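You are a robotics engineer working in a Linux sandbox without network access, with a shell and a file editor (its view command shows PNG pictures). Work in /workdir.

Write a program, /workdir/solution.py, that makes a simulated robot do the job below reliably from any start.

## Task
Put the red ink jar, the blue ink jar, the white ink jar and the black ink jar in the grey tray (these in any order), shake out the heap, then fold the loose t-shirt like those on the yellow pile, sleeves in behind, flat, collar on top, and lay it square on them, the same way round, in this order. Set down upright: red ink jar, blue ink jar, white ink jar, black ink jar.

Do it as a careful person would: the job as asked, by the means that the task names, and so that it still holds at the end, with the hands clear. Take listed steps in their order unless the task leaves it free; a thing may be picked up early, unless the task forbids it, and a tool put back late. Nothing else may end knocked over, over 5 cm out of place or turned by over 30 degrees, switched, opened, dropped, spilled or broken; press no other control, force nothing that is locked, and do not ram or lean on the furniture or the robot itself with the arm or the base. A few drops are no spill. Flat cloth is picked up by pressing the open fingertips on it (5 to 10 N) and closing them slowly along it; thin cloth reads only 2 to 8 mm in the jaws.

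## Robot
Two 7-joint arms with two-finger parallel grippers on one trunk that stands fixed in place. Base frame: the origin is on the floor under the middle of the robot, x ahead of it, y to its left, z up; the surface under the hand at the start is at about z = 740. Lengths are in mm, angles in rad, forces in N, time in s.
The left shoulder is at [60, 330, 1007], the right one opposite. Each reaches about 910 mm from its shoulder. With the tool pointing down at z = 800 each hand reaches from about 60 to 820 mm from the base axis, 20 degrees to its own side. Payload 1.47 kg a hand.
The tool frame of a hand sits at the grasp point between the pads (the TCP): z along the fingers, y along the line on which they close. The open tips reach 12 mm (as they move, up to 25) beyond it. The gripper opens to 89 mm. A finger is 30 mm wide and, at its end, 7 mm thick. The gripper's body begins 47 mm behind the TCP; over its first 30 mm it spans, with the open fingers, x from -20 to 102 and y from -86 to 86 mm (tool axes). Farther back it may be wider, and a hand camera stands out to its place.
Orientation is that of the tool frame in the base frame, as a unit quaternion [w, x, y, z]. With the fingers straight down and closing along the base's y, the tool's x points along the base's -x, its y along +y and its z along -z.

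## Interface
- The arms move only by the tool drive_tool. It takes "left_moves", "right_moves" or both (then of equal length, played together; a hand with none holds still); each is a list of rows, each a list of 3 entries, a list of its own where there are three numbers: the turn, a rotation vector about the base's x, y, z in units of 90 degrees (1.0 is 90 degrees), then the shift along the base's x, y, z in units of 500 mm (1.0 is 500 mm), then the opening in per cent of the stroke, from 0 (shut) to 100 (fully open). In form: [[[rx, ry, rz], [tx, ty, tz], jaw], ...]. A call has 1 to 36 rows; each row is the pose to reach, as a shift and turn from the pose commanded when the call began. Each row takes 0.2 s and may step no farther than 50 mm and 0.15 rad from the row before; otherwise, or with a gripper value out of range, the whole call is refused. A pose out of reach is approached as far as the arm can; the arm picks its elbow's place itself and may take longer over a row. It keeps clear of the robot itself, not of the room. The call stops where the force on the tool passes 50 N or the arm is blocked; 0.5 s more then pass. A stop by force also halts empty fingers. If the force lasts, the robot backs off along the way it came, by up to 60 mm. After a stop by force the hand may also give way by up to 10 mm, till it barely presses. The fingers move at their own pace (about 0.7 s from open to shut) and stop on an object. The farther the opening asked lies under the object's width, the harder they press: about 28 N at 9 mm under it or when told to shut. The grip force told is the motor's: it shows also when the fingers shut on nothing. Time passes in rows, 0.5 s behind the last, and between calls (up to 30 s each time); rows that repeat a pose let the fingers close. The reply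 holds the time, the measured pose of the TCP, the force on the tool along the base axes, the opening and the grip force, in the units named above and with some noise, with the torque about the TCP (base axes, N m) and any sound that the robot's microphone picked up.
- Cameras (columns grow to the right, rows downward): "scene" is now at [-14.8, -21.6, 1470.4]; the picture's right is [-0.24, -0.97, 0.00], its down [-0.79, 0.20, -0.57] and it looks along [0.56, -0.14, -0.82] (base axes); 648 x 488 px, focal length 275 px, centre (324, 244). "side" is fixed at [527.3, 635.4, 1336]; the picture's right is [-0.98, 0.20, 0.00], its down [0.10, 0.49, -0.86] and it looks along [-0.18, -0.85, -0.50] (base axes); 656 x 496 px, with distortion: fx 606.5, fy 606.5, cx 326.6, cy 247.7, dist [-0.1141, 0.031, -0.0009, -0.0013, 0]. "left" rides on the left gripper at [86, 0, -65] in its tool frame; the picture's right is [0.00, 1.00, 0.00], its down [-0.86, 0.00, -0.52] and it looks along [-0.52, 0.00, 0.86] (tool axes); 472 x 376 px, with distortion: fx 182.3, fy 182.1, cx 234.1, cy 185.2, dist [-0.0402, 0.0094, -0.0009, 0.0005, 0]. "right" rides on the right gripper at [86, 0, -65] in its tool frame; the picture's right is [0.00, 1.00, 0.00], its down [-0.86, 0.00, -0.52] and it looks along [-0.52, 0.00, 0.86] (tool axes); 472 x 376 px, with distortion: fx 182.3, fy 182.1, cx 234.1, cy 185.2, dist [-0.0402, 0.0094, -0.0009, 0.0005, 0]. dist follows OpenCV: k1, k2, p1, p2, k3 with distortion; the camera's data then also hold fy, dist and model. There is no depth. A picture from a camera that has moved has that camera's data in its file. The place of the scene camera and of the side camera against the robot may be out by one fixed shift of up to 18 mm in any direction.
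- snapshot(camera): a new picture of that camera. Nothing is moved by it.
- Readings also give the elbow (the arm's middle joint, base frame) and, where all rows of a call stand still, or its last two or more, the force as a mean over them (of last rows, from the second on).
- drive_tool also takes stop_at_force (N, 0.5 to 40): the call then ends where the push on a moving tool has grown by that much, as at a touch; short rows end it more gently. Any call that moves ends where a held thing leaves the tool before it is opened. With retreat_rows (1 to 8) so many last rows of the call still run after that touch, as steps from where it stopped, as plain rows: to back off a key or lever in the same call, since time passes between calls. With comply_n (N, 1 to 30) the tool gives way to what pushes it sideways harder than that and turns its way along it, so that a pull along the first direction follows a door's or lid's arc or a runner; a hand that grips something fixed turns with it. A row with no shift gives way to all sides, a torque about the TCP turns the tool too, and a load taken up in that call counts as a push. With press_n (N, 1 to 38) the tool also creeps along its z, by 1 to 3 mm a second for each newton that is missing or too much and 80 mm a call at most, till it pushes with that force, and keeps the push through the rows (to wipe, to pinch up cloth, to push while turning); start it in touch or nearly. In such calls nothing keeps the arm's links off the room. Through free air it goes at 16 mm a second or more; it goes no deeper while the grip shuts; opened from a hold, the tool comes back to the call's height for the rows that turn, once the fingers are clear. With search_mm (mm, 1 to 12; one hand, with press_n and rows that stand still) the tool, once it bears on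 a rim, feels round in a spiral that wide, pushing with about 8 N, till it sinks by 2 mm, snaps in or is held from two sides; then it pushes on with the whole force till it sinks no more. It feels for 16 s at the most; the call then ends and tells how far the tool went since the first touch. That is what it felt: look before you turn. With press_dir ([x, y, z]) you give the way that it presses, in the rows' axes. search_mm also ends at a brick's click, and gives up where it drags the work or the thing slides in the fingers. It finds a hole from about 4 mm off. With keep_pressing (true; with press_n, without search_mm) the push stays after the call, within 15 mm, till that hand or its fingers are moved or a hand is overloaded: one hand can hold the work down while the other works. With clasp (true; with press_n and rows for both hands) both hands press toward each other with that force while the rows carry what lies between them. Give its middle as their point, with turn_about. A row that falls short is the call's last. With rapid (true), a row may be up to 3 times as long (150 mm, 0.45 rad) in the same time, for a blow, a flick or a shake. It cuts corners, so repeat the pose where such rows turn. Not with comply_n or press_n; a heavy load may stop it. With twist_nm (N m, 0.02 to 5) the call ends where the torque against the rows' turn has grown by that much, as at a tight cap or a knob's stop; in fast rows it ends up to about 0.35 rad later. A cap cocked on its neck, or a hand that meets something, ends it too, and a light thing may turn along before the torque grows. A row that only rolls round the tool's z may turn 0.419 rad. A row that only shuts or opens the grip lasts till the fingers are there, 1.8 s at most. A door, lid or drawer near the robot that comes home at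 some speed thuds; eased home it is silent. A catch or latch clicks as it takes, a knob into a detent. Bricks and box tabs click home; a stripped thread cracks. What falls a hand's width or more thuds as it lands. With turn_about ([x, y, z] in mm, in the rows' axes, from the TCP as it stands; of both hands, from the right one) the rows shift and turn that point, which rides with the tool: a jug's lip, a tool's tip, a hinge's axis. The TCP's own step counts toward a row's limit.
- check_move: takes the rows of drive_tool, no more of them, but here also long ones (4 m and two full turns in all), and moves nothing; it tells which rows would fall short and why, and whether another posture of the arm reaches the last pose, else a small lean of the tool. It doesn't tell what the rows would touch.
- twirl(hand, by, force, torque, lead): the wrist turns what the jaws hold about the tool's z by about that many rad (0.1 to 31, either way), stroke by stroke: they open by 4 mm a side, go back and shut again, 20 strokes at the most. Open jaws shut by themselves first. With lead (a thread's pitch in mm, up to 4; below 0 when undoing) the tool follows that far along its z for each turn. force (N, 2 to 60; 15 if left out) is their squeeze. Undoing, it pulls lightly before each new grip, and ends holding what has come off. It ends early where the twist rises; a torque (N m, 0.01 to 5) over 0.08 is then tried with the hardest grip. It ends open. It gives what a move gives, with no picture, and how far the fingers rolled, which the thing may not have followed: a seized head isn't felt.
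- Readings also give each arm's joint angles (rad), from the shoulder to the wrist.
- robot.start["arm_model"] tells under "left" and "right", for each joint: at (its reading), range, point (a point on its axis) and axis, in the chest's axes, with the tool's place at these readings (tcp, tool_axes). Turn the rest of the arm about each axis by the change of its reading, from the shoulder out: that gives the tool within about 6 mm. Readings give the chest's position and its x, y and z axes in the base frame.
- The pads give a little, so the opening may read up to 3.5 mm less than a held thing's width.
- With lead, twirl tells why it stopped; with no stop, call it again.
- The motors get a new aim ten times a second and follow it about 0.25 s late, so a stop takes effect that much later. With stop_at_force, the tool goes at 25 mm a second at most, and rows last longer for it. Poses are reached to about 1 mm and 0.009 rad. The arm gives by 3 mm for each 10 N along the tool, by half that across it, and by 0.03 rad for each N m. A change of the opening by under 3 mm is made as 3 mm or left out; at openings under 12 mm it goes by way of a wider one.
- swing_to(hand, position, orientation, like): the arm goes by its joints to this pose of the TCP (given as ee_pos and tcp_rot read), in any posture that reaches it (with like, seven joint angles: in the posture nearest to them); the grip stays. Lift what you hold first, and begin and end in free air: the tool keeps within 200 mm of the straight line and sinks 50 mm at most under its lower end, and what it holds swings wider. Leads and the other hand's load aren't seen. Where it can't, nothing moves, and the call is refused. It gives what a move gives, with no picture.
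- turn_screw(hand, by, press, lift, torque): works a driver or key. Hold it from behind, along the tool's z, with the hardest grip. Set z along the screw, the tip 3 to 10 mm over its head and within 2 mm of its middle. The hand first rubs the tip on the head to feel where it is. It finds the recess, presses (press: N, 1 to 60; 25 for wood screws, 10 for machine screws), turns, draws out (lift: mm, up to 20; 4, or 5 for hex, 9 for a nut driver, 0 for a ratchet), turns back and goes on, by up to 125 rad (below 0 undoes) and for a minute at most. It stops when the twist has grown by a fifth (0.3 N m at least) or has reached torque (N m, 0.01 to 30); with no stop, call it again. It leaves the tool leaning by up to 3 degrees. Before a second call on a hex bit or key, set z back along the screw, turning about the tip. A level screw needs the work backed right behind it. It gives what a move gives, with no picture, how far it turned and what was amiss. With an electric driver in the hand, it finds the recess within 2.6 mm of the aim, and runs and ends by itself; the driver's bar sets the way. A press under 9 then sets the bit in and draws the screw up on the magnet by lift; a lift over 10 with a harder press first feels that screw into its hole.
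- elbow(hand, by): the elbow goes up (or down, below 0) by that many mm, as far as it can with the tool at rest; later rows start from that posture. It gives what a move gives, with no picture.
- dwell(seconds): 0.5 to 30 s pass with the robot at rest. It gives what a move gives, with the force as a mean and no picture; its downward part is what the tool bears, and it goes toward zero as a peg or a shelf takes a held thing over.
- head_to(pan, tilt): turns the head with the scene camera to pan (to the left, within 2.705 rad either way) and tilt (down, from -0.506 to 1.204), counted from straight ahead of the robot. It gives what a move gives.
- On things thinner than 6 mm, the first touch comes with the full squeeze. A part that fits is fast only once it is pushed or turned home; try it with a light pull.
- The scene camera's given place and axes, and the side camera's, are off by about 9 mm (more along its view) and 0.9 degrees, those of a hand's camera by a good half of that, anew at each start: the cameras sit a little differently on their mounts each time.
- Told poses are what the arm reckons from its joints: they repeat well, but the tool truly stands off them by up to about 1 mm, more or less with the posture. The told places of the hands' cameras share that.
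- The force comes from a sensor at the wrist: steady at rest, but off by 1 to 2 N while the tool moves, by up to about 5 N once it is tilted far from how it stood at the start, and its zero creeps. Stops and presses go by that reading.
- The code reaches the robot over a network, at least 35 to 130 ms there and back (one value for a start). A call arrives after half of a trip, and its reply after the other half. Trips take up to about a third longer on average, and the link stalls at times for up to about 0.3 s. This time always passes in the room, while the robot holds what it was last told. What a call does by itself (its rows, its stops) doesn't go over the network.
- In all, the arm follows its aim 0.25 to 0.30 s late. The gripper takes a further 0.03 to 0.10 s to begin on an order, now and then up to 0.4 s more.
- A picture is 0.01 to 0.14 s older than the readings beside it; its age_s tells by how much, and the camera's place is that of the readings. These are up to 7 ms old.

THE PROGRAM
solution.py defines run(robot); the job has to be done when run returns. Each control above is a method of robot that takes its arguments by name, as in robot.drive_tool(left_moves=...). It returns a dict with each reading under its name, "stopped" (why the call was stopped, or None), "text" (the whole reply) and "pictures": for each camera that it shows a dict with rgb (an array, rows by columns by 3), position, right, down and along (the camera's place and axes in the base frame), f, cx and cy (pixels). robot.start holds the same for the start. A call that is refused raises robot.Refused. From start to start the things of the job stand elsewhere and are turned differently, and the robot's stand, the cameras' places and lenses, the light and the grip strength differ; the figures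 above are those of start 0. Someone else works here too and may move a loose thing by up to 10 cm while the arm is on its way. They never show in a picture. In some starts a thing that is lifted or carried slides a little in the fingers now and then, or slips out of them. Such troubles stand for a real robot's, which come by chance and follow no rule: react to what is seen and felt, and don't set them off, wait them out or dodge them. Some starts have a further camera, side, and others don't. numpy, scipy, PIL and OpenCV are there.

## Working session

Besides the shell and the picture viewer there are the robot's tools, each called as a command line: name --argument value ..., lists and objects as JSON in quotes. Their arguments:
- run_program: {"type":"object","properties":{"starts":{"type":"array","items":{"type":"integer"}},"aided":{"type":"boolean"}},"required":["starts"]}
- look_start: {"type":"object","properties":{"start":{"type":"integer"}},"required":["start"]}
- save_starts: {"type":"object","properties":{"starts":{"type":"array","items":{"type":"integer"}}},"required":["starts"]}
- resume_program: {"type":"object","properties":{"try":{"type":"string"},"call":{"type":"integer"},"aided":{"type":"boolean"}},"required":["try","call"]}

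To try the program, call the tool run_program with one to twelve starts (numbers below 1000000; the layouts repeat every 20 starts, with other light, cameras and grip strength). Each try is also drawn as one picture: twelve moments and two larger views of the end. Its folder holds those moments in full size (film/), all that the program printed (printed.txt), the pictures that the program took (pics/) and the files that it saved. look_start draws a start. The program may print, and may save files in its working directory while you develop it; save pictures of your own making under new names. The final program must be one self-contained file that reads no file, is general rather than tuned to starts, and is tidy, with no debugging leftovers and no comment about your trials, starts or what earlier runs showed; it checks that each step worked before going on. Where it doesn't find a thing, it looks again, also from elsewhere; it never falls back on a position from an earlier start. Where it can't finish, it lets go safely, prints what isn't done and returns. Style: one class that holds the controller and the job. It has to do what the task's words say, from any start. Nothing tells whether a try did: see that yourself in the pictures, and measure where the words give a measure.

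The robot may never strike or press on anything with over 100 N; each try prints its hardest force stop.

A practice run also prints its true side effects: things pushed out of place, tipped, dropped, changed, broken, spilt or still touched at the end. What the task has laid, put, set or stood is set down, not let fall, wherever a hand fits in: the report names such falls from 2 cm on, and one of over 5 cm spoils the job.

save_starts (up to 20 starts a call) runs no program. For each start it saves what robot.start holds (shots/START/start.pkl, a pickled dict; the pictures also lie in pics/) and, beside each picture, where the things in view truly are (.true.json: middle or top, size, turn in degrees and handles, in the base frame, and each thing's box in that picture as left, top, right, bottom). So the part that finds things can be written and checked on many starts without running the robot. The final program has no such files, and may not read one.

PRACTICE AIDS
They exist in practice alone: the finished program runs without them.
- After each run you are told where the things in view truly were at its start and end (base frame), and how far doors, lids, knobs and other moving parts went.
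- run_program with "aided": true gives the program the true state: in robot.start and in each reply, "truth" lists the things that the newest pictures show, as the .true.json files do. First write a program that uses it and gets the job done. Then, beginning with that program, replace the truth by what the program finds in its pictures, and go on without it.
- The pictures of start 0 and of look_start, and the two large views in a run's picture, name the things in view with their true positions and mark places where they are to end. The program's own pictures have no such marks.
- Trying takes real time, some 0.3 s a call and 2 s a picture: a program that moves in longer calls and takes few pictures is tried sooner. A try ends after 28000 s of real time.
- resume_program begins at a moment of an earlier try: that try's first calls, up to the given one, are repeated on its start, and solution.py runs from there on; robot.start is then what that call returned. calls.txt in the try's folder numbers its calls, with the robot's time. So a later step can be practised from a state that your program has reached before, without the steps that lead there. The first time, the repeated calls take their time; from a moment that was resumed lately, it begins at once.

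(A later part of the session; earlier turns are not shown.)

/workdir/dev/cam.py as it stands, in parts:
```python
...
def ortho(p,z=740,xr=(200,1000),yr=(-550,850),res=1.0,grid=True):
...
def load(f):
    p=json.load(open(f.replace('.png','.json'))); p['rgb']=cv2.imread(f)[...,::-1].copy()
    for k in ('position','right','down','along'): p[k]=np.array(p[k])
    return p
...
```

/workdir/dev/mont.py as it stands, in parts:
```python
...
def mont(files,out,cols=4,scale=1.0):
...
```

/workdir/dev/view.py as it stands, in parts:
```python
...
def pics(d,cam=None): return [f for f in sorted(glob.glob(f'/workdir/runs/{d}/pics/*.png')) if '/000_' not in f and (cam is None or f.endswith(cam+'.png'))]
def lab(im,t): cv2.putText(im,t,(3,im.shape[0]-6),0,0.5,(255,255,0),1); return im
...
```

```bash
cd /workdir; cat src/f_fold.py dev/x.py dev/params.py dev/hook.py dev/build.sh dev/lg.sh dev/stages.py
```

```text
    # ------------------------------------------------------------------- folding

    @staticmethod
    def place(frame, across, along):
        return frame["origin"] + across * frame["across"] + along * frame["along"]

    def arc(self, hand, start, end, lean, rise, rows, peak=0.75):
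        """Poses that carry pinched cloth over a fold, low enough to leave it slack."""
        yaw, first_lean = self.aim[hand][3], self.aim[hand][4:6]
        radius = np.linalg.norm(end - start) / 2
        poses = []
        for part in np.arange(1, rows + 1) / rows:
            done = (part + np.sin(np.pi * part / 2) ** 2) / 2
            poses.append(self.tips_at(hand, start + (end - start) * done, peak * radius * np.sin(np.pi * part) + rise * part,
                                      yaw, first_lean + (lean - first_lean) * done))
        return poses

    def reach_out(self, shirt, frame, side):
        """How far the outline reaches to one side, at stations from the hem to the shoulder."""
        stations, _, reach = self.profile(shirt["outline"], frame["origin"], frame["along"], side * frame["across"], 15, 375)
        return stations, reach

    def turn_out_sleeves(self, shirt, frame):
        """Lift the sleeves where their ends are tucked under, and lay them down again with the ends outward."""
        grasps, ways = {}, {}
        P = self.P
        for hand in HANDS:
            stations, reach = self.reach_out(shirt, frame, SIDE[hand])
            if reach.max() < 222:
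                station = frame["length"] - P.get('ua', 108)
                ways[hand] = SIDE[hand] * frame["across"]
                edge = self.place(frame, SIDE[hand] * (np.interp(station, stations, reach) - 5), station)
                grasps[hand] = self.edge_grasp(hand, edge, ways[hand], 180, bite=P.get('ubite', 12))
        if not grasps or not self.pinch(grasps):
            return False
        paths = {}
        inward, lean = P.get('uin', 45), P.get('ulean', 0)
        for hand, (spot, yaw, _, _) in grasps.items():
            paths[hand] = [self.tips_at(hand, spot + ways[hand] * out, z, yaw, ways[hand] * lean * part)
                           for out, z, part in ((0, 35, .3), (0, 70, .6), (0, 70, 1), (0, 45, 1), (-inward / 2, 25, 1), (-inward, 5, 1),
                                                (-inward / 2, 3, .7), (0, 3, .4))]
        self.move(paths)
        self.let_go(ways, 36)
        return True

    def side_grasp(self, hand, frame, side, reach, station, crease, alone=False):
        """A grasp at a side of the shirt, the place to carry it to, and the lean to end with."""
        outward = side * frame["across"]
        ahead = frame["along"] * np.sign(frame["along"][0])
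        P = self.P
        if hand == "right" and side > 0:
            sweep = -frame["along"] * (station < 50)
            grasp = self.place(frame, side * (reach - 8), station), self.yaw_along(ahead, 270), outward * 28, sweep
            travel, flip = 2 * (reach - 8 - P.get('eff', 20) - crease), P.get('rflip', 25)
        else:
            grasp = self.edge_grasp(hand, self.place(frame, side * reach, station), outward, 180)
            travel, flip = 2 * (reach - 18 - crease), 25 if side < 0 or alone else P.get('lflip', 10)
        end = grasp[0] - outward * travel
        return grasp, end, self.reach_lean(hand, end - 30 * outward, ahead, grasp[2] + outward * flip)

    def carry_over(self, plans, way, rise):
        """Pinch, carry the cloth over its fold and let it go."""
        if not self.pinch({hand: plan[0] for hand, plan in plans.items()}):
            return False
        paths = {hand: self.arc(hand, grasp[0], end, lean, rise[hand], 8) for hand, (grasp, end, lean) in plans.items()}
        folded = self.move(paths) and self.holds_cloth(plans)
        self.let_go(dict.fromkeys(plans, way))
        return folded

    def fold_side(self, shirt, frame, side, crease):
        """Fold one side in with its sleeve: the left hand has the far end, the right one the near end."""
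        stations, reach = self.reach_out(shirt, frame, side)
        tip = reach[stations > 250].max()
        sleeve = np.median(stations[(stations > 250) & (reach > tip - 6)])
        if tip < 222:
            tip -= 8
            if self.P.get('low'):
                sleeve = stations[(stations > 230) & (reach > frame["half"] + 18)].min() + 14
                tip = np.interp(sleeve, stations, reach) - 5
        ends = [(np.median(reach[stations < 40]), 18), (tip, sleeve)]
        self.log('  ends', np.round(ends).tolist())
        way = -side * frame["across"]
        if side > 0 and self.P.get('steps'):
            self.carry_over({"left": self.side_grasp("left", frame, side, *ends[1], crease, True)}, way, {"left": 12})
            shirt = self.look_at_shirt(5)
            stations, reach = self.reach_out(shirt, frame, side)
            return self.carry_over({"left": self.side_grasp("left", frame, side, np.median(reach[stations < 40]), 18, crease, True)}, way, {"left": 6})
        hands = HANDS[::1 if frame["along"][0] < 0 else -1]
        plans = {hand: self.side_grasp(hand, frame, side, *end, crease) for hand, end in zip(hands, ends)}
        return self.carry_over(plans, way, dict(zip(hands, (6, 10 if side < 0 else 16))))

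    def refit(self, shirt, frame, side):
        """The frame again, from the hem and a side that is still open."""
        stations, _, reach = self.profile(shirt["outline"], frame["origin"], frame["along"], side * frame["across"], 25, 200)
        slope, offset = self.fit_line(stations, side * (reach - frame["half"]))
        frame = dict(frame, **self.shirt_frame(self.place(frame, offset, 0), frame["along"] + slope * frame["across"]))
        hem = np.median(self.profile(shirt["outline"], frame["origin"], side * frame["across"], frame["along"], 0, 130)[1])
        return dict(frame, origin=self.place(frame, 0, hem))

    def strip_frame(self, shirt, frame):
        """The frame of the strip that is left when both sides are folded in."""
        stations, low, high = self.profile(shirt["outline"], frame["origin"], frame["along"], frame["across"], 20, 380)
        self.log('  strip', low[::12].round().tolist(), high[::12].round().tolist())
        slope, offset = self.fit_line(stations, (low + high) / 2)
        frame = self.shirt_frame(self.place(frame, offset, 0), frame["along"] + slope * frame["across"],
                                 half=np.median(high - low) / 2, spread=np.ptp(high - low))
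        _, hem, collar = self.profile(shirt["outline"], frame["origin"], frame["across"], frame["along"], -70, 70)
        return dict(frame, origin=self.place(frame, 0, np.median(hem)), length=np.percentile(collar, 85) - np.median(hem))

    def fold_in_half(self, shirt, frame):
        """Carry the strip's near end over to its far end, so that the part with the collar is as long as the pile."""
        collar_near = frame["along"][0] < 0
        outward = frame["along"] * (1 if collar_near else -1)
        crease = frame["length"] - self.length - 10
        grasps = {}
        for hand in HANDS:
            across = SIDE[hand] * (frame["half"] - 24)
            ends = self.profile(shirt["outline"], frame["origin"], frame["across"], frame["along"], across - 10, across + 10)
            edge = self.place(frame, across, np.median(ends[2 if collar_near else 1]))
            grasps[hand] = self.edge_grasp(hand, edge, outward, 180 + 90 * SIDE[hand], bite=self.P.get('hbite', 24))
        if not self.pinch(grasps, jaw=44, height=1):
            return False
        paths = {}
        for hand, (spot, *_) in grasps.items():
            end = spot - 2 * frame["along"] * ((spot - frame["origin"]) @ frame["along"] - crease)
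            paths[hand] = self.arc(hand, spot, end, -outward * self.P.get('hlean', 25), 12 if collar_near else 22, 12)
        folded = self.move(paths) and self.holds_cloth(HANDS)
        self.let_go(dict.fromkeys(HANDS, -outward), 35)
        return folded

    def lay_on_pile(self, packet, face_up):
        """Hang the folded shirt from the middle of its fold and draw it onto the pile, collar first."""
        hand, pile = "left", self.pile
        bite, pick, drop = self.P.get('cbite', 28), self.P.get('pick', 0), self.P.get('drop', 40)
        fold = packet["centre"] - packet["ahead"] * packet["length"] / 2
        grasp = self.edge_grasp(hand, fold, -packet["ahead"], 90 if face_up else 270, bite)
        if not self.pinch({hand: grasp}, jaw=bite + 22, height=4):
            return False
        hang = packet["length"] - bite
        ahead = pile["ahead"]
        yaw = self.yaw_along(ahead, 90)
        top = pile["top"] - self.table[hand]
        near = pile["centre"] - ahead * (packet["length"] / 2 - bite)
        far = near + ahead * hang
        lift = [self.tips_at(hand, grasp[0] + packet["ahead"] * hang * 0.5 * part, (hang + top + 30) * part, grasp[1], packet["ahead"] * 18 * part)
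                for part in (0.1, 0.3, 0.65, 1)]
        over = self.tips_at(hand, far, hang + top + 30, yaw, ahead * 15)
        self.move({hand: lift + [over, over]})
        self.shot('hang')
        lay = []
        for part in np.arange(0, 11) / 10:
            bulge = 0.3 * part * (1 - part)
            lay.append(self.tips_at(hand, far - ahead * hang * (part + bulge), top + 4 + hang * (1 - part + bulge), yaw,
                                    ahead * (15 + (drop - 15) * part)))
        self.move({hand: lay})
        jaw = self.opening(hand) + 14
        opened = self.tips_at(hand, near + ahead * 5, top + 3, yaw, ahead * drop, jaw)
        back = self.tips_at(hand, near - ahead * (bite + 15), top + 6, yaw, ahead * drop, jaw)
        self.move({hand: [opened, opened, (opened + back) / 2, back, back + [*(-15 * ahead), 40, 0, 0, 0, 0]]})
        return True

    def low_view(self, xy, z, hand='right'):
        way = self.unit(xy - [200, -200 if hand == 'right' else 100])
        self.look_from(hand, self.viewpoint(hand, xy - way * 230, z + 170, self.bearing(way) + (180 if hand=='right' else 180), way * 60))

    def run(self):
        P = self.P
        self.state.update(self.robot.head_to(pan=0.1, tilt=0.85))
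        self.park()
        self.feel_table({'left': np.array([350., 230]), 'right': np.array([350., -40])})
        self.log('table', self.table)
        self.log('pile', self.measure_pile(), self.mount['left'].round(2), self.brief(self.pile), self.tr('folded yellow t-shirt'))
        self.lane = P.get('lane', 68)
        self.length = P.get('len', 219)
        shirt, frame = self.shake_out()
        self.log('flat', self.brief(frame), self.tr())
        if P.get('untuck'):
            ok = self.turn_out_sleeves(shirt, frame)
            shirt = self.look_at_shirt(3)
            frame = self.refit(shirt, frame, 1)
            self.log('untuck', ok, self.brief(frame), self.tr())
        crease = P.get('crease', 93)
        for side in (-1, 1):
            for _ in range(2):
                ok = self.fold_side(shirt, frame, side, crease)
                shirt = self.look_at_shirt(5)
                frame = self.refit(shirt, frame, 1) if side < 0 or not ok else self.strip_frame(shirt, frame)
                self.log('side', side, ok, self.brief(frame), self.tr())
                if ok: break
        self.snapshot('side')
        ok = self.fold_in_half(shirt, frame)
        shirt = self.look_at_shirt(12)
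        ahead = frame['along'] * np.sign(frame['along'][0])
        packet = self.rectangle(shirt, self.rectangle(shirt, ahead)['ahead'])
        self.log('half', ok, self.brief(packet), self.tr())
        self.snapshot('side')
        ok = self.lay_on_pile(packet, self.shows_print(shirt))
        res = self.folded_shirt(self.pile['centre'], self.pile['top'] + 10)
        self.log('laid', ok, self.brief(res), self.tr(), self.tr('folded yellow t-shirt'))
        self.park(); self.snapshot('scene')
        self.look_from('right', self.viewpoint('right', self.pile['centre'] + [-40, -260], 190, 260, (8, 50)))
        self.park()

PARAMS = {0: dict(untuck=1), 1: dict(untuck=1, uin=20, ulean=30, steps=1), 2: dict(prelay=1), 3: dict(low=1), 5: dict(steps=1), 8: dict(untuck=1, uin=60, ulean=20, ubite=8, rflip=32),
          10: dict(low=1, steps=1, drop=55), 12: dict(drop=55, cbite=22), 4: dict(lane=110), 6: dict(untuck=1, steps=1), 7: dict(prelay=1, steps=1), 11: dict(untuck=1, uin=30, ulean=30)}

import time, traceback
LOG = open('log.txt', 'w')
IDS={(408, -345): 0, (468, -407): 1, (432, -324): 2, (428, -320): 3, (353, -299): 4, (393, -345): 5, (446, -400): 6, (425, -429): 7, (431, -424): 8, (425, -476): 9, (463, -398): 10, (485, -378): 11, (415, -372): 12, (456, -426): 13, (412, -423): 14, (429, -416): 15, (407, -400): 16, (401, -409): 17, (461, -427): 18, (376, -270): 19}
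class Dev(Job):
    def __init__(self, robot):
        self.t0 = time.time(); self.truth = {}; self.calls = 0
        super().__init__(robot)
        p = robot.start['right_ee_pos']
        self.k = min(IDS.items(), key=lambda kv: np.hypot(kv[0][0]-p[0], kv[0][1]-p[1]))[1]
        self.P = PARAMS.get(self.k, {})
    def log(self, *a): print(f"[{self.state['time_s']:.1f} w{time.time()-self.t0:.0f}]", *a, file=LOG, flush=True)
    def brief(self, d): return None if d is None else {k: np.round(v, 3 if k in ('ahead','along') else 1).tolist() for k, v in d.items() if np.size(v) <= 2 and k not in ('across','cut','red','blue','print')}
    def tr(self, name='yellow t-shirt'):
        t = self.truth.get(name); return t and {k: v for k, v in t.items() if k not in ('name', 'box')}
    def shot(self, what): self.snapshot('scene'); self.snapshot('side'); self.log(what, self.tr())
    def snapshot(self, camera):
        p = super().snapshot(camera)
        for t in self.state.get('truth', []): self.truth[t['name']] = t
        return p
    def play(self, tracks, options):
        import sys
        ok = super().play(tracks, options)
        f = sys._getframe(1); names = []
        while f and len(names) < 2:
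            if f.f_code.co_name not in ('move', '<genexpr>', 'sweep'): names.append(f.f_code.co_name)
            f = f.f_back
        if not ok or names[0] not in ('look_from',):
            self.log('   ', '<'.join(names), 'ok' if ok else 'SHORT', *[f"| {h[0].upper()} {self.measured(h, self.aim[h][3], 0)[:6].round().astype(int).tolist()} F{np.round(self.state[h+'_ft_force'],1).tolist()} o{self.state[h+'_opening']} g{self.state[h+'_grip_force']}" + ('' if ok else f" want {t[-1][:6].round().astype(int).tolist()}") for h, t in tracks.items()], (self.state['stopped'] or '')[:150], '' if ok or self.state['stopped'] else self.state['text'][:300].replace('\n', ' '))
        return ok
    def find_lids(self, picture, centre, half):
        l = super().find_lids(picture, centre, half)
        self.log('  lids err', {c: (xy - self.truth[c+' ink jar']['centre'][:2]).round().tolist() if c+' ink jar' in self.truth else xy.round().tolist() for c, xy in l.items()})
        return l
    def find_tray(self, picture, centre, half):
        t = super().find_tray(picture, centre, half)
        self.log('  tray', self.brief(t), self.tr('grey tray') and (self.tr('grey tray')['centre'], self.tr('grey tray')['yaw']))
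        return t
    def find_hem(self, shirt):
        h = super().find_hem(shirt)
        self.log('  hem', h and np.round(h).tolist(), self.brief(shirt), self.tr())
        return h
def run(robot):
    try: Dev(robot).run()
    except Exception: print(traceback.format_exc()[-900:]); print(traceback.format_exc(), file=LOG, flush=True)
cd /workdir; cat src/[a-f]_*.py dev/x.py dev/params.py dev/hook.py > solution.py; python -m py_compile solution.py
# usage: lg.sh run from-pattern to-pattern
sed -n "/$2/,/$3/p" /workdir/runs/$1/log.txt | sed -e "s/'//g; s/\.0\([],} ]\)/\1/g; s/, /,/g; s/  */ /g; s/ w[0-9]*\]/]/" | cut -c1-${4:-210}
import sys,re; sys.path.insert(0,'/workdir/dev')
from view import *
def show(runs,out='/tmp/a.png',res=1.9,cols=6):
    ims=[]
    for r in runs:
        row=[]
        for f in pics(r,'left')[-cols-2:]:
            p=load(f); onpile=p['position'][1]>300
            if onpile and row and last: continue
            last=onpile
            k=dict(z=795,xr=(330,690),yr=(260,600),res=res*340/500) if onpile else dict(xr=(280,810),yr=(-180,320),res=res)
            row.append(lab(ortho(p,**k),r[4:]+' '+f.split('/')[-1][:3]))
        row=row[-cols:]
        ims+=row+[np.zeros((10,10,3),np.uint8)]*(cols-len(row))
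    mont(ims,out,cols)
if __name__=='__main__': show([f'{sys.argv[1]}_start{s}' for s in sys.argv[2:]])
```

```bash
cd /workdir; cat src/c_jars.py dev/view.py dev/cam.py dev/mont.py dev/kin.py dev/mock.py dev/t_mock.py; ls runs | head -80
```

```text
    # ---------------------------------------------------------------------- jars

    def find_lids(self, picture, centre, half):
        """The places of the jars' lids in a picture, by colour: discs that stand out on nearly all sides."""
        rgb, valid, xy = self.top_view(picture, self.table["right"] + LID_HEIGHT - 3, centre, half)
        masks = self.colour_masks(rgb)
        red, green, blue = np.moveaxis(np.log(rgb + 15), -1, 0)
        contrasts = {"red": red - green, "blue": blue - red, "white": np.min([red, green, blue], 0),
                     "black": -np.max([red, green, blue], 0)}
        cells = np.stack(np.meshgrid(*[np.arange(-22, 23) * PIXEL] * 2))
        depth = JAR_RADIUS - np.hypot(*cells)
        sectors = []
        for sector in range(8):
            edge = ((self.bearing(cells) - 45 * sector) % 360 < 45) * depth * np.exp(-depth ** 2 / 24)
            sectors.append(np.where(edge > 0, edge / edge[edge > 0].sum(), -edge / edge[edge < 0].sum()))
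        core = self.disc(JAR_RADIUS - 5).astype(np.float32)
        lids = {}
        for colour in JAR_COLOURS:
            sides = np.sort([cv2.filter2D(contrasts[colour], -1, kernel) for kernel in sectors], 0)
            filled = cv2.filter2D((masks[colour] & valid).astype(np.float32), -1, core / core.sum()) > 0.85
            score = sides.mean(0) * (filled & (sides[2] > 0.1))
            if score.max() > 0.18:
                peak = score > 0.93 * score.max()
                peak &= np.linalg.norm(xy - xy.reshape(-1, 2)[score.argmax()], axis=-1) < 8
                lids[colour] = xy[peak].mean(0)
        return lids

    def lid_marks(self, picture, centre):
        lids = self.find_lids(picture, centre, 150)
        return [lids["red"], lids["blue"]] if "red" in lids and "blue" in lids else None

    def find_tray(self, picture, centre, half):
        """The middle and the turn of the tray: a square rim that is darker than what lies round it."""
        rgb, valid, xy = self.top_view(picture, self.table["right"] + TRAY_RIM, centre, half)
        light = np.log(rgb.max(-1) + 15)
        ticks = np.arange(-76, 77) * PIXEL
        cells = np.stack(np.meshgrid(ticks, ticks), -1)
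        seen = cv2.erode(valid.astype(np.uint8), self.disc(TRAY_HALF + 10), borderValue=0) > 0

        def match(angle):
            sides = []
            for quarter in range(4):
                outward = self.heading(angle + 90 * quarter)
                depth = cells @ outward - TRAY_HALF
                band = np.abs(cells @ self.left_of(outward)) < TRAY_HALF - 15
                kernel = band * depth * np.exp(-depth ** 2 / 18)
                sides.append(cv2.filter2D(light, -1, (2 * kernel / np.abs(kernel).sum()).astype(np.float32)))
            score = (np.min(sides, 0) + np.mean(np.minimum(sides, 0.5), 0)) * seen / 2
            best = np.unravel_index(score.argmax(), score.shape)
            return score[best], angle, best

        rough = max(map(match, range(-45, 45, 6)))[1]
        score, angle, best = max(map(match, (rough - 2, rough, rough + 2)))
        return {"centre": xy[best], "angle": angle} if score > 0.15 else None

    def survey_jars(self, around):
        """Look down on the tray and the jars, from further places while some are not seen."""
        lids, tray = {}, None
        for offset in ((0, 0), (-70, 60), (40, 150), (120, -30), (0, 300)):
            spot = around + offset
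            picture = self.look_from("right", self.viewpoint("right", spot + [60, 0], 340, lean=(12, 0)))
            lids = {**self.find_lids(picture, spot, 260), **lids}
            tray = tray or self.find_tray(picture, spot, 260)
            if tray and len(lids) == len(JAR_COLOURS):
                break
        return lids, tray

    def in_tray(self, xy, tray):
        ahead = self.heading(tray["angle"])
        offset = xy - tray["centre"]
        return max(abs(offset @ ahead), abs(offset @ self.left_of(ahead))) < TRAY_HALF - JAR_RADIUS + 6

    def free_slots(self, tray, lids):
        """The corners of the tray that have room for a jar, each kept as far as may be from the jars there."""
        ahead = self.heading(tray["angle"])
        aside = self.left_of(ahead)
        slots = [tray["centre"] + SLOT_OFFSET * (a * ahead + b * aside) for a in (1, -1) for b in (1, -1)]
        return [slot for slot in slots
                if all(np.linalg.norm(slot - xy) > 2 * JAR_RADIUS + 8 for xy in lids.values() if self.in_tray(xy, tray))]

    def grasp_yaw(self, neighbours):
        """The yaw at which the open fingers keep farthest from neighbours, given as offsets from the jar."""
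        def room(yaw):
            across, closing = self.heading(yaw), self.heading(yaw + 90)
            gaps = [np.hypot(max(abs(offset @ across) - 15, 0), max(abs(offset @ closing) - 48, 0)) - JAR_RADIUS
                    for offset in neighbours]
            return min(gaps + [22]) - 0.01 * abs(yaw - 180)
        return max(range(110, 251, 5), key=room)

    def carry_jar(self, colour, lids, slot):
        """Take a jar by its top, carry it low to a slot of the tray and set it down by touch."""
        hand, xy = "right", lids[colour]
        others = [place for name, place in lids.items() if name != colour]
        yaw = self.grasp_yaw([place - end for place in others for end in (xy, slot)])
        grip = TRAY_RIM + 1
        self.move({hand: [self.tips_at(hand, xy, LID_HEIGHT + 45, yaw, jaw=66)] * 2}, FAST)
        seen = self.find_lids(self.snapshot(hand), xy, 60).get(colour)
        if seen is None or np.linalg.norm(seen - xy) > 15:
            return False
        xy = seen
        down = [self.tips_at(hand, xy, height, yaw, jaw=66) for height in (LID_HEIGHT + 12, grip + 3)]
        if not self.move({hand: down}, 20):
            return False
        self.move({hand: [self.shifted(hand, jaw=2 * JAR_RADIUS - 12)]})
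        if abs(self.opening(hand) - 2 * JAR_RADIUS) > 7:
            self.move({hand: [self.shifted(hand, jaw=66)]})
            return False
        way = slot - xy
        in_the_way = any(np.linalg.norm(xy + way * np.clip((place - xy) @ way / (way @ way), 0, 1) - place) < 52
                         for place in others)
        lift = LID_HEIGHT + 10 if in_the_way else TRAY_RIM + 2
        path = [self.shifted(hand, dz=lift), self.shifted(hand, *way, lift), self.shifted(hand, *way, 16)]
        carried = self.move({hand: path}, 30) and self.opening(hand) > 2 * JAR_RADIUS - 7
        if self.opening(hand) > 2 * JAR_RADIUS - 7:
            self.move({hand: [self.shifted(hand, dz=self.tips_at(hand, slot, grip - 12, yaw)[2] - self.aim[hand][2])]},
                      3, stop_at_force=3)
        self.move({hand: [self.shifted(hand, jaw=58)]})
        self.move({hand: [self.shifted(hand, dz=45)]})
        return carried

    def put_jars_in_tray(self):
        around = np.array([490.0, -250.0])
        for _ in range(2):
            lids, _ = self.survey_jars(around)
            if "red" in lids and "blue" in lids:
                centre = (lids["red"] + lids["blue"]) / 2
                if self.calibrate("right", centre, self.table["right"] + LID_HEIGHT - 3,
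                                  lambda picture: self.lid_marks(picture, centre)):
                    break
        for _ in range(12):
            lids, tray = self.survey_jars(around)
            if tray is None:
                return False
            waiting = [colour for colour, xy in lids.items() if not self.in_tray(xy, tray)]
            slots = self.free_slots(tray, lids)
            if not waiting or not slots:
                return not waiting and len(lids) == len(JAR_COLOURS)
            around = np.mean([tray["centre"], *lids.values()], 0)
            colour = min(waiting, key=lambda name: np.linalg.norm(lids[name] - tray["centre"]))
            outward = self.unit(tray["centre"] - np.mean([lids[name] for name in waiting], 0))
            farthest = max(slot @ outward for slot in slots)
            slot = min((slot for slot in slots if slot @ outward > farthest - 35),
                       key=lambda slot: np.linalg.norm(slot - lids[colour]))
            self.carry_jar(colour, lids, slot)
        return False

import sys,glob,numpy as np,cv2
sys.path.insert(0,'/workdir/dev')
from cam import *; from mont import mont
def pics(d,cam=None): return [f for f in sorted(glob.glob(f'/workdir/runs/{d}/pics/*.png')) if '/000_' not in f and (cam is None or f.endswith(cam+'.png'))]
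def lab(im,t): cv2.putText(im,t,(3,im.shape[0]-6),0,0.5,(255,255,0),1); return im
def crop(f,x0,x1,y0,y1,s=1): return lab(cv2.resize(cv2.imread(f)[y0:y1,x0:x1],None,fx=s,fy=s,interpolation=cv2.INTER_CUBIC),f.split('runs/')[1].replace('pics/',''))
def orth(f,**k): return lab(ortho(load(f),**k),f.split('runs/')[1].replace('pics/',''))
import numpy as np, cv2, pickle, json
def project(p,P):
    P=np.asarray(P,float); d=P-np.asarray(p['position'])
    z=d@np.asarray(p['along']); z=np.where(z>1,z,np.nan)
    x=d@np.asarray(p['right'])/z; y=d@np.asarray(p['down'])/z
    if 'dist' in p:
        k1,k2,p1,p2,k3=p['dist']; r2=x*x+y*y; k=1+k1*r2+k2*r2**2+k3*r2**3
        x,y=x*k+2*p1*x*y+p2*(r2+2*x*x), y*k+p1*(r2+2*y*y)+2*p2*x*y
    return np.stack([p['f']*x+p['cx'],p.get('fy',p['f'])*y+p['cy']],-1)
def ortho(p,z=740,xr=(200,1000),yr=(-550,850),res=1.0,grid=True):
    xs=np.arange(xr[1],xr[0],-res); ys=np.arange(yr[1],yr[0],-res)
    X,Y=np.meshgrid(xs,ys,indexing='ij')
    uv=np.nan_to_num(project(p,np.stack([X,Y,np.full_like(X,z)],-1)),nan=-99).astype(np.float32)
    im=cv2.remap(np.ascontiguousarray(p['rgb'][...,::-1]),uv[...,0],uv[...,1],cv2.INTER_CUBIC)
    if grid:
        for x in range(int(np.ceil(xr[0]/100))*100,int(xr[1]),100):
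            r=int((xr[1]-x)/res); cv2.line(im,(0,r),(12,r),(0,255,0),1); cv2.putText(im,str(x),(14,r+4),0,0.4,(0,255,0),1)
            for y in range(int(np.ceil(yr[0]/100))*100,int(yr[1]),100):
                c=int((yr[1]-y)/res); cv2.drawMarker(im,(c,r),(0,255,0),cv2.MARKER_CROSS,5,1)
        for y in range(int(np.ceil(yr[0]/100))*100,int(yr[1]),100):
            c=int((yr[1]-y)/res); cv2.putText(im,str(y),(c-12,12),0,0.4,(0,255,0),1)
    return im
def load(f):
    p=json.load(open(f.replace('.png','.json'))); p['rgb']=cv2.imread(f)[...,::-1].copy()
    for k in ('position','right','down','along'): p[k]=np.array(p[k])
    return p
def start(s): return pickle.load(open(f'/workdir/shots/{s}/start.pkl','rb'))
def true(s,cam='scene'):
    t=json.load(open(f'/workdir/shots/{s}/pics/000_{cam}.true.json'))
    return {x['name']:x for x in (t if isinstance(t,list) else t['things'])}
import sys, cv2, numpy as np
def mont(files,out,cols=4,scale=1.0):
    ims=[cv2.imread(f) if isinstance(f,str) else f for f in files]
    ims=[cv2.resize(i,None,fx=scale,fy=scale,interpolation=cv2.INTER_AREA if scale<1 else cv2.INTER_CUBIC) for i in ims]
    h=max(i.shape[0] for i in ims); w=max(i.shape[1] for i in ims)
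    rows=(len(ims)+cols-1)//cols
    M=np.zeros((rows*h,cols*w,3),np.uint8)
    for k,i in enumerate(ims):
        r,c=divmod(k,cols); M[r*h:r*h+i.shape[0],c*w:c*w+i.shape[1]]=i
        if isinstance(files[k],str): cv2.putText(M,files[k][-28:],(c*w+3,r*h+14),0,0.45,(0,255,0),1)
    cv2.imwrite(out,M)
if __name__=='__main__':
    mont(sys.argv[4:],sys.argv[1],int(sys.argv[2]),float(sys.argv[3]))
import numpy as np, pickle
from scipy.spatial.transform import Rotation as Rot
from scipy.optimize import least_squares
from base0 import tool
S=pickle.load(open('/workdir/shots/0/start.pkl','rb'))
CH=np.array([0,0,1007.])
def rod(a,t):
    K=np.array([[0,-a[2],a[1]],[a[2],0,-a[0]],[-a[1],a[0],0]]); return np.eye(3)+np.sin(t)*K+(1-np.cos(t))*K@K
def fk(h,q,full=False):
    m=S['arm_model'][h]; R=np.eye(3); t=np.zeros(3); P=[];A=[]
    for i in range(7):
        a=np.array(m['axis'][i]); a=a/np.linalg.norm(a); p=np.array(m['point'][i])
        P.append(R@p+t+CH); A.append(R@a)
        Ri=rod(a,q[i]-m['at'][i]); t=t+R@(p-Ri@p); R=R@Ri
    pos=R@np.array(m['tcp'])+t+CH; M=R@np.array(m['tool_axes']).T
    return (pos,M,np.array(P),np.array(A)) if full else (pos,M)
def ik(h,pos,rot,q0,it=60):
    q=np.array(q0,float); rg=np.array(S['arm_model'][h]['range']); T=rot.as_matrix()
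    for _ in range(it):
        p,M,P,A=fk(h,q,True)
        e=np.r_[(pos-p)/300, Rot.from_matrix(T@M.T).as_rotvec()]
        if np.linalg.norm(e)<1e-3: break
        J=np.r_[np.cross(A,p-P).T/300, A.T]
        dq=J.T@np.linalg.solve(J@J.T+0.003*np.eye(6),e)
        q=np.clip(q+dq*min(1,0.4/np.abs(dq).max()),rg[:,0],rg[:,1])
    return q,np.linalg.norm(e[:3])*300,np.linalg.norm(e[3:])
if __name__=='__main__':
    print(fk('left',[1.621, -0.401, -1.738, 2.122, -0.475, 1.004, -3.002]))
    for h in ('left','right'):
        q=[0,0,0,1.3,0,1.3,0]; print(h,fk(h,q,True)[:3])
    for pitch,z in ((0,755),(20,755),(35,755),(0,1000),(0,1100),(45,1200),(45,1300),(60,1400),(90,1400),(90,1500)):
        out=[]
        for y in (-300,-200,-100,0,100,200,300,500):
            az=np.degrees(np.arctan2(y-330,500)); q=[-np.radians(az),0,0,1.3,0,1.3,0]; best=None
            for x in range(300,950,20):
                az=np.degrees(np.arctan2(y-330,x-60))
                q2,ep,er=ik('left',np.array([x,y,z]),tool(az,-pitch)*Rot.from_euler('z',np.pi),q)
                if ep<2 and er<0.01: best=x; q=q2
            out.append((y,best))
        print(pitch,z,out)
import sys; sys.path.insert(0,'/workdir/dev'); sys.path.insert(0,'/workdir')
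import numpy as np, os
from view import *
from scipy.spatial.transform import Rotation as Rot
os.makedirs('/tmp/mock',exist_ok=True); os.chdir('/tmp/mock')
import solution
class Mock:
    class Refused(Exception): pass
    def __init__(s,k=0):
        s.start=start(k); s.st=dict(s.start); s.t=0; s.pics=[]; s.cloth=3.0
    def drive_tool(s,left_moves=None,right_moves=None,rapid=False,**kw):
        for h,m in (('left',left_moves),('right',right_moves)):
            if m is None: continue
            assert 1<=len(m)<=36
            p0=np.array(s.st[h+'_ee_pos'],float); w,x,y,z=s.st[h+'_tcp_rot']; r0=Rot.from_quat([x,y,z,w]); pp,rp=p0,r0
            for r,t,j in m:
                p=p0+np.array(t)*500; R=Rot.from_rotvec(np.array(r)*np.pi/2)*r0
                assert np.linalg.norm(p-pp)<=(150 if rapid else 50) and (R*rp.inv()).magnitude()<=(.45 if rapid else .15),(h,p-pp,(R*rp.inv()).magnitude())
                wrist=p-R.apply([0,0,1])*300; d=np.linalg.norm(wrist-[60,330 if h=='left' else -330,1007])
                if d>s.worst: print('   far',h,p.round(),round(d))
                pp,rp=p,R
            x,y,z,w=rp.as_quat(); s.st[h+'_ee_pos']=pp; s.st[h+'_tcp_rot']=[w,x,y,z]; s.st[h+'_opening']=max(j*.89,s.cloth)
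        s.st['time_s']+=0.2*len(left_moves or right_moves)+0.6
        return dict(s.st,stopped=None)
    worst=722
    def snapshot(s,camera): return dict(s.st,pictures={camera:s.pics.pop(0) if s.pics else s.start['pictures'][camera]})
    def head_to(s,**k): return dict(s.st)
def P(p): return dict(p,mount=np.zeros(6),free=np.ones(p['rgb'].shape[:2],np.uint8))
import sys; sys.path.insert(0,'/workdir/dev')
from mock import *
J=solution.Dev(Mock(0)); J.length=219; J.park()
half=[(160,0),(160,250),(190,262),(240,332),(178,365),(50,421),(0,402)]
pts=half+[(-u,a) for u,a in half[-2::-1]]
def mk(o,al):
    al=np.array(al,float); ac=np.array([al[1],-al[0]]); Q=np.array([np.array(o)+u*ac+a*al for u,a in pts])
    return {'outline':np.concatenate([np.linspace(Q[i],Q[(i+1)%len(Q)],int(np.linalg.norm(Q[i]-Q[(i+1)%len(Q)])/1.5),endpoint=False) for i in range(len(Q))])}
for o,al in(((747,68),(-1,0)),((343,68),(1,0)),((343,110),(1,0))):
    s=mk(o,al); h=J.find_hem(s); f=J.flat_frame(s,h); print(J.brief(f))
    J.faces_robot=lambda: al[0]>0
    J.shake_by_hem(h,(h[0]-h[1])[1]>0); J.park()
    J.turn_out_sleeves({'outline':f['origin']+(s['outline']-f['origin'])*[1,.85]},f); J.park()
    for steps in (0,1):
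        J.P={'steps':steps}; J.look_at_shirt=lambda z: s
        for side in(-1,1): print(side,J.fold_side(s,f,side,93)); J.park()
    print(J.fold_in_half(s,dict(f,half=93))); J.park()
J.pile=dict(centre=np.array([500,420.]),ahead=np.array([1.,0]),top=782)
print(J.lay_on_pile(dict(centre=np.array([650,70.]),ahead=np.array([1.,0]),length=219),False))
002_start1
003_start0
004_start0
004_start1
004_start4
004_start6
005_start0
005_start1
005_start4
006_start0
006_start1
006_start11
006_start13
006_start2
006_start3
006_start6
006_start7
007_start0
007_start1
007_start10
007_start12
007_start2
007_start3
007_start5
007_start8
008_start0
008_start1
008_start2
008_start3
008_start4
008_start5
008_start6
008_start8
009_start0
009_start1
009_start10
009_start11
009_start12
009_start2
009_start3
009_start4
009_start5
009_start6
009_start7
009_start8
```

View /workdir/start0/pics/000_scene.png

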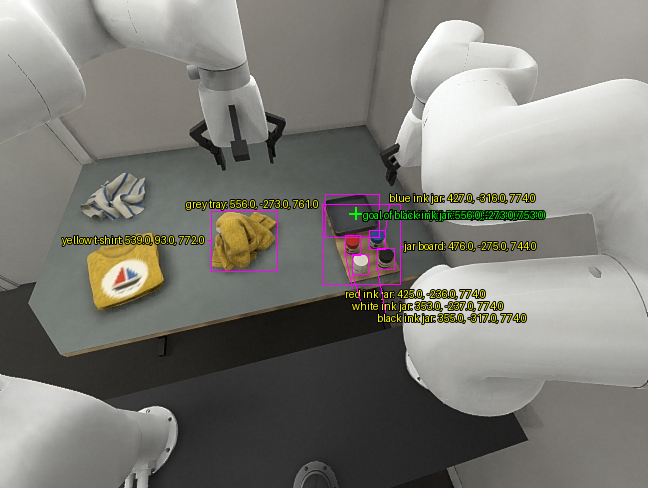

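View /workdir/start0/pics/000_side.png

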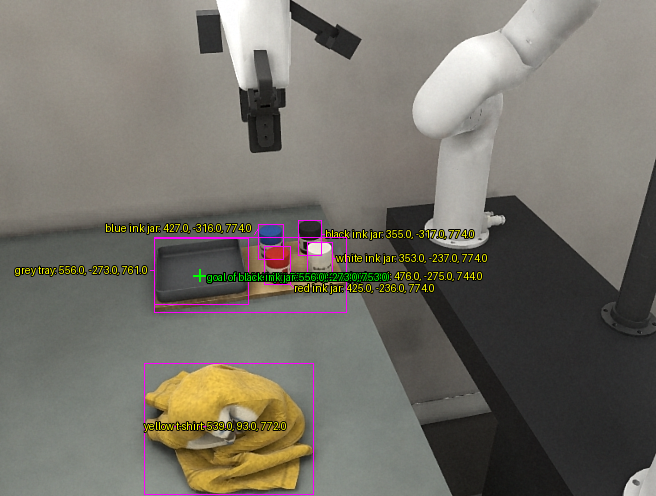

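```bash
cd /workdir; python - <<'E'
import sys; sys.path.insert(0,'dev')
from view import *
ims=[]
for r in ['009_start12','009_start4','009_start6']:
    fs=[f for f in pics(r,'left') if load(f)['position'][2]>1230]
    row=[lab(ortho(load(f),xr=(250,810),yr=(-200,340),res=2.1),r[4:]+' '+f.split('/')[-1][:3]) for f in fs][:6]
    ims+=row+[np.zeros((10,10,3),np.uint8)]*(6-len(row))
mont(ims,'/tmp/a.png',6)
E
sh dev/lg.sh 009_start12 table laid 170 | head -90
```

```text
[5.5] feel_table<run ok | L [349,230,787,180,0,0] F[0.2,-0.4,0.1] o0 g21.4 | R [350,-40,788,180,0,0] F[0.4,0.3,0.1] o0 g23.1 
[8.1] touch<feel_table SHORT | L [350,230,764,180,0,0] F[-0.2,-0.2,1.3] o0 g21.8 want [350,230,737,180,0,0] stopped in row 10 (left hand): the force on the tool changed b
[8.9] touch<feel_table ok | L [350,230,804,180,0,0] F[0.4,0,-0.2] o0 g22.2 
[11.4] touch<feel_table SHORT | R [349,-40,765,180,0,0] F[-0.2,-0.2,0.5] o0 g22.4 want [350,-40,737,180,0,0] stopped in row 10 (right hand): the force on the tool changed
[12.3] touch<feel_table ok | R [349,-40,805,180,0,0] F[-0.1,-0.5,0.4] o0 g22.7 
[12.3] table {left: np.float64(739.2299999999999),right: np.float64(739.4499999999999)}
[16.5] measure_pile<run ok | L [506,442,839,180,0,0] F[-0.1,-0.3,0] o0 g20.8 
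[19.8] touch<measure_pile SHORT | L [507,442,805,180,0,0] F[0.1,-0.4,-0.1] o0 g21.4 want [507,442,774,180,0,0] stopped in row 14 (left hand): the force on the tool change
[20.7] touch<measure_pile ok | L [507,442,846,180,0,0] F[0.1,-0.3,0.4] o0 g20.8 
[36.7] calib left 5 780 [ 5.8200e+00 -1.6000e-01 -7.8000e+00 2.5000e-01 3.0000e-02 -3.3000e-01
 4.6667e+02 4.5117e+02 4.6348e+02 4.2525e+02 7.7504e+02] 2.48
[39.7] pile True [ 5.82 -0.16 -7.8 0.25 0.03 -0.33] {area: 35124.8,centre: [508.1,438.7],ahead: [1,0.022],width: 176.8,length: 207.1,top: 780} {centre: [517,444,750],size
[44.1] hem None {area: 27537.8,centre: [539.6,88.9]} {centre: [539,93,772],corners: [[438,144,744],[587,-24,748],[638,49,742],[468,193,744]],top_z: 851,own_corners: [[460
[46.6] pinch<spread_by_ends ok | L [474,173,781,211,0,0] F[-0.1,0,0.1] o45.1 g0.2 | R [583,-6,782,210,0,0] F[0,0,0] o45.1 g0 
[49.9] pinch<spread_by_ends ok | L [488,153,770,211,0,0] F[0.4,-0.8,3.8] o4.8 g17.3 | R [572,12,768,210,0,0] F[-0.1,0.4,2.1] o5.3 g3.6 
[51.5] spread_by_ends<shake_out ok | L [560,178,1039,180,10,0] F[0.3,0.1,0.2] o4.5 g17.3 | R [560,-43,1039,180,10,0] F[-0.4,0.3,-0.4] o5.3 g3.2 
[56.7] spread_by_ends<shake_out SHORT | L [560,279,1040,180,10,0] F[0,-3.7,-0.2] o4.5 g17.2 want [560,328,1039,180,10,0] | R [560,-144,1038,180,10,0] F[0,3.2,-0.4] o5.6 g
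[60.3] spread_by_ends<shake_out ok | L [350,276,775,180,0,0] F[0.3,-2.6,1] o4.5 g17 | R [352,-139,776,180,0,0] F[0.2,2.7,0.4] o5.6 g4.2 
[61.8] let_go<spread_by_ends ok | L [349,305,844,180,0,0] F[-0.2,-0.2,0.6] o29.7 g0 | R [350,-168,845,180,0,0] F[0.1,0.1,0] o29.7 g0.1 
[64.3] hem [[608,-44],[566,264]] {area: 88957.1,centre: [457.1,95.1]} {centre: [419,85,747],corners: [[294,270,748],[357,-160,744],[613,-48,743],[573,267,748]],top_z: 772
[67] pinch<take_hem ok | L [568,252,778,278,-1,0] F[-0.1,-0.2,0.2] o36.1 g0.1 | R [607,-32,779,278,0,0] F[-0.1,0,0] o36.7 g0 
[68.8] pinch<take_hem ok | L [552,249,767,278,0,0] F[1.2,0,4.6] o2.8 g28.1 | R [590,-34,767,278,1,0] F[0.7,0.5,3.6] o2.8 g28 
[70.4] shake_by_hem<shake_out ok | L [500,212,969,270,0,0] F[0.2,-0.5,-0.2] o2.8 g28.1 | R [500,-76,970,270,0,0] F[-0.1,0.1,0.1] o2.8 g27.8 
[72.5] shake_by_hem<shake_out ok | L [400,212,1229,270,10,0] F[0.1,-0.4,0] o2.8 g28.6 | R [401,-76,1230,270,10,0] F[-0.1,0.1,-0.2] o2.8 g28 
[72.5] hanging {centre: [410,66,992],corners: [[398,253,861],[413,-114,856],[467,-109,880],[451,248,879]],top_z: 1219,own_corners: [[403,227,1211],[405,-88,1210],[462,-92
[77.6] shake_by_hem<shake_out ok | L [735,212,772,270,9,0] F[0.1,-0.4,0.3] o2.8 g27.6 | R [735,-76,772,270,10,0] F[-0.3,0,-0.1] o2.8 g28.1 
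[80] let_go<shake_by_hem ok | L [764,212,840,270,10,0] F[0.3,0,0.2] o30 g0.2 | R [765,-75,841,270,10,0] F[0,0.3,0.5] o29.7 g0.1 
[84.5] hem [[757,-85],[762,221]] {area: 137026.1,centre: [550.9,67.9]} {centre: [539,68,745],corners: [[389,-105,748],[756,-90,749],[767,227,746],[416,258,743]],top_z: 77
[84.5] flat {half: 160.5,origin: [759.2,67],along: [-1,-0.003],length: 428.4} {centre: [539,68,745],corners: [[389,-105,748],[756,-90,749],[767,227,746],[416,258,743]],to
[84.5] ends [[161,18],[184,310]]
[88] pinch<carry_over ok | L [731,-93,781,180,24,1] F[0.6,-0.3,0.2] o36.1 g0.1 | R [451,-118,779,180,0,0] F[0.2,0.1,0.2] o37.2 g0.2 
[89.8] pinch<carry_over ok | L [731,-76,770,180,24,0] F[0.6,-1,3.4] o2.8 g27.5 | R [453,-101,770,180,1,0] F[0,-2,9.2] o2.8 g28 
[92.2] carry_over<fold_side ok | L [731,36,774,180,24,-25] F[1.2,-0.5,1.3] o2.8 g27.9 | R [450,55,775,180,0,-25] F[-0.1,-0.5,-0.1] o2.8 g28.6 
[93.8] let_go<carry_over ok | L [731,64,844,180,24,-25] F[1,-0.5,0.8] o29.7 g0 | R [450,84,845,180,0,-25] F[-0.2,-0.4,0.3] o30 g0 
[96.5] side -1 True {half: 160.5,origin: [767.2,69.4],along: [-1,-0.018],length: 428.4} {centre: [543,93,746],corners: [[415,257,743],[353,-29,745],[773,1,746],[766,232,7
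[96.5] ends [[160,18],[194,305]]
[99.2] pinch<carry_over ok | L [746,230,778,181,0,0] F[-0.1,-0.2,0] o36.1 g0.1 | R [459,237,782,271,0,28] F[0.5,0.3,0] o32.8 g0.1 
[101.1] pinch<carry_over ok | L [747,212,768,181,0,0] F[-0.7,0.1,4.3] o3.1 g28.3 | R [461,238,773,271,0,29] F[0.5,0.2,5.7] o6.4 g7.9 
[103.3] carry_over<fold_side ok | L [744,111,774,181,12,11] F[-0.6,-0.2,1.8] o2.8 g28 | R [462,83,782,271,-1,53] F[1.5,1.4,0.7] o6.4 g7.6 
[104.8] let_go<carry_over SHORT | L [742,87,790,182,11,11] F[0.8,1.2,-5.4] o30 g0 want [744,80,843,181,12,10] | R [463,57,807,271,0,53] F[-0.7,0.3,0.1] o29.7 g0.1 want [4
[105.8] look_from<look_at_shirt SHORT | L [735,95,780,181,9,13] F[-0.9,3.3,-6.1] o42 g0 want [478,68,1189,180,11,0] | R [463,60,821,271,-1,54] F[-1,1.5,0.5] o29.7 g0.1 wa
[108.6] look_from<look_at_shirt SHORT | L [487,57,1225,180,14,-2] F[0.3,-0.4,0.2] o88.8 g0.1 want [478,68,1189,180,11,0] time_s: 108.6 left_ee_pos: [487.1,56.7,1225.3] le
[108.6] strip [-72,-78,-84,-89,-88,-30,-43] [75,80,81,77,72,67,65]
[108.6] side 1 True {half: 78.8,spread: 123.1,origin: [763.2,72.8],along: [-0.998,-0.062],length: 425.9} {centre: [543,62,748],corners: [[332,106,742],[355,-32,745],[769,
[111.8] pinch<fold_in_half ok | L [340,102,779,274,0,0] F[0,-0.4,0.2] o44 g0.1 | R [344,-10,778,93,0,0] F[0.3,-0.1,-0.1] o43.7 g0 
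[114.2] pinch<fold_in_half ok | L [362,102,767,274,0,0] F[-0.7,-0.5,4.2] o2.5 g27.8 | R [367,-6,768,93,0,0] F[1,0.1,5.2] o2 g16.9 
[118] fold_in_half<run ok | L [754,127,779,274,25,1] F[0,-0.4,3] o2.5 g28.5 | R [764,17,777,93,25,1] F[-0.3,0.1,1.9] o2 g16.9 
[120] let_go<fold_in_half ok | L [785,129,847,274,25,1] F[0.6,-0.2,0.1] o35.3 g0 | R [795,18,846,93,25,1] F[0,0.1,0.2] o35.3 g0.1 
[123.2] half True {centre: [695.4,72.3],ahead: [1,-0.007],width: 170.5,length: 210.5} {centre: [682,74,755],corners: [[591,153,764],[588,-14,757],[783,-5,751],[797,150,77
[125.6] pinch<lay_on_pile ok | L [589,73,782,90,0,0] F[0,0.1,0.3] o43.7 g0.2 
[127.4] pinch<lay_on_pile ok | L [612,73,773,90,0,0] F[-1.6,-0.5,5.5] o5.3 g27.6 
[132] lay_on_pile<run ok | L [606,441,1024,91,15,1] F[0.1,-0.4,-0.3] o3.9 g27.7 
[132] hang {centre: [616,448,887],corners: [[568,497,857],[562,382,857],[688,387,818],[684,510,815]],top_z: 1010,own_corners: [[631,459,790],[560,429,783],[641,373,768],[
[135.2] lay_on_pile<run ok | L [404,435,805,92,55,1] F[2.5,-0.8,3.4] o3.6 g27.7 
[136.7] lay_on_pile<run SHORT | L [375,435,812,92,55,2] F[1.8,-0.6,0.9] o17.6 g0.1 want [352,435,852,91,55,1] time_s: 136.7 left_ee_pos: [374.8,435.1,812.2] left_tcp_rot:
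[137.5] look_from<folded_shirt SHORT | L [375,435,812,92,55,2] F[1.7,-0.6,0.7] o17.6 g0.1 want [462,439,988,180,12,0] | R [430,-251,999,180,0,0] F[0,-0.2,-0.2] o35.3 g0.2
[139] look_from<folded_shirt SHORT | L [375,435,812,92,55,2] F[1.6,-0.6,0.8] o88.5 g0.1 want [462,439,988,180,12,0] time_s: 139 left_ee_pos: [375,435.3,812.2] left_tcp_ro
[140] look_from<folded_shirt SHORT | L [375,435,812,92,55,2] F[1.7,-0.4,1] o88.5 g0.1 want [417,479,988,180,12,0] | R [430,-251,999,180,0,0] F[0,-0.2,0] o35.3 g0.1 want [
[140.8] look_from<folded_shirt SHORT | L [375,435,812,92,55,2] F[1.8,-0.5,0.9] o88.5 g0 want [417,479,988,180,12,0] time_s: 140.8 left_ee_pos: [375,435.2,812.2] left_tcp_
[141.9] look_from<folded_shirt SHORT | L [375,435,812,92,55,2] F[1.8,-0.6,1.1] o88.5 g0 want [507,399,988,180,12,0] | R [430,-251,999,180,0,0] F[0,-0.1,0.1] o35.3 g0.1 wa
[142.7] look_from<folded_shirt SHORT | L [375,435,812,92,55,2] F[1.9,-0.5,0.7] o88.5 g0.1 want [507,399,988,180,12,0] time_s: 142.7 left_ee_pos: [375,435.3,812.2] left_tc
[142.7] laid True None {centre: [527,440,802],corners: [[429,415,798],[627,350,773],[617,506,805],[432,507,795]],top_z: 836,own_corners: [[615,454,801],[559,428,784],[634
```

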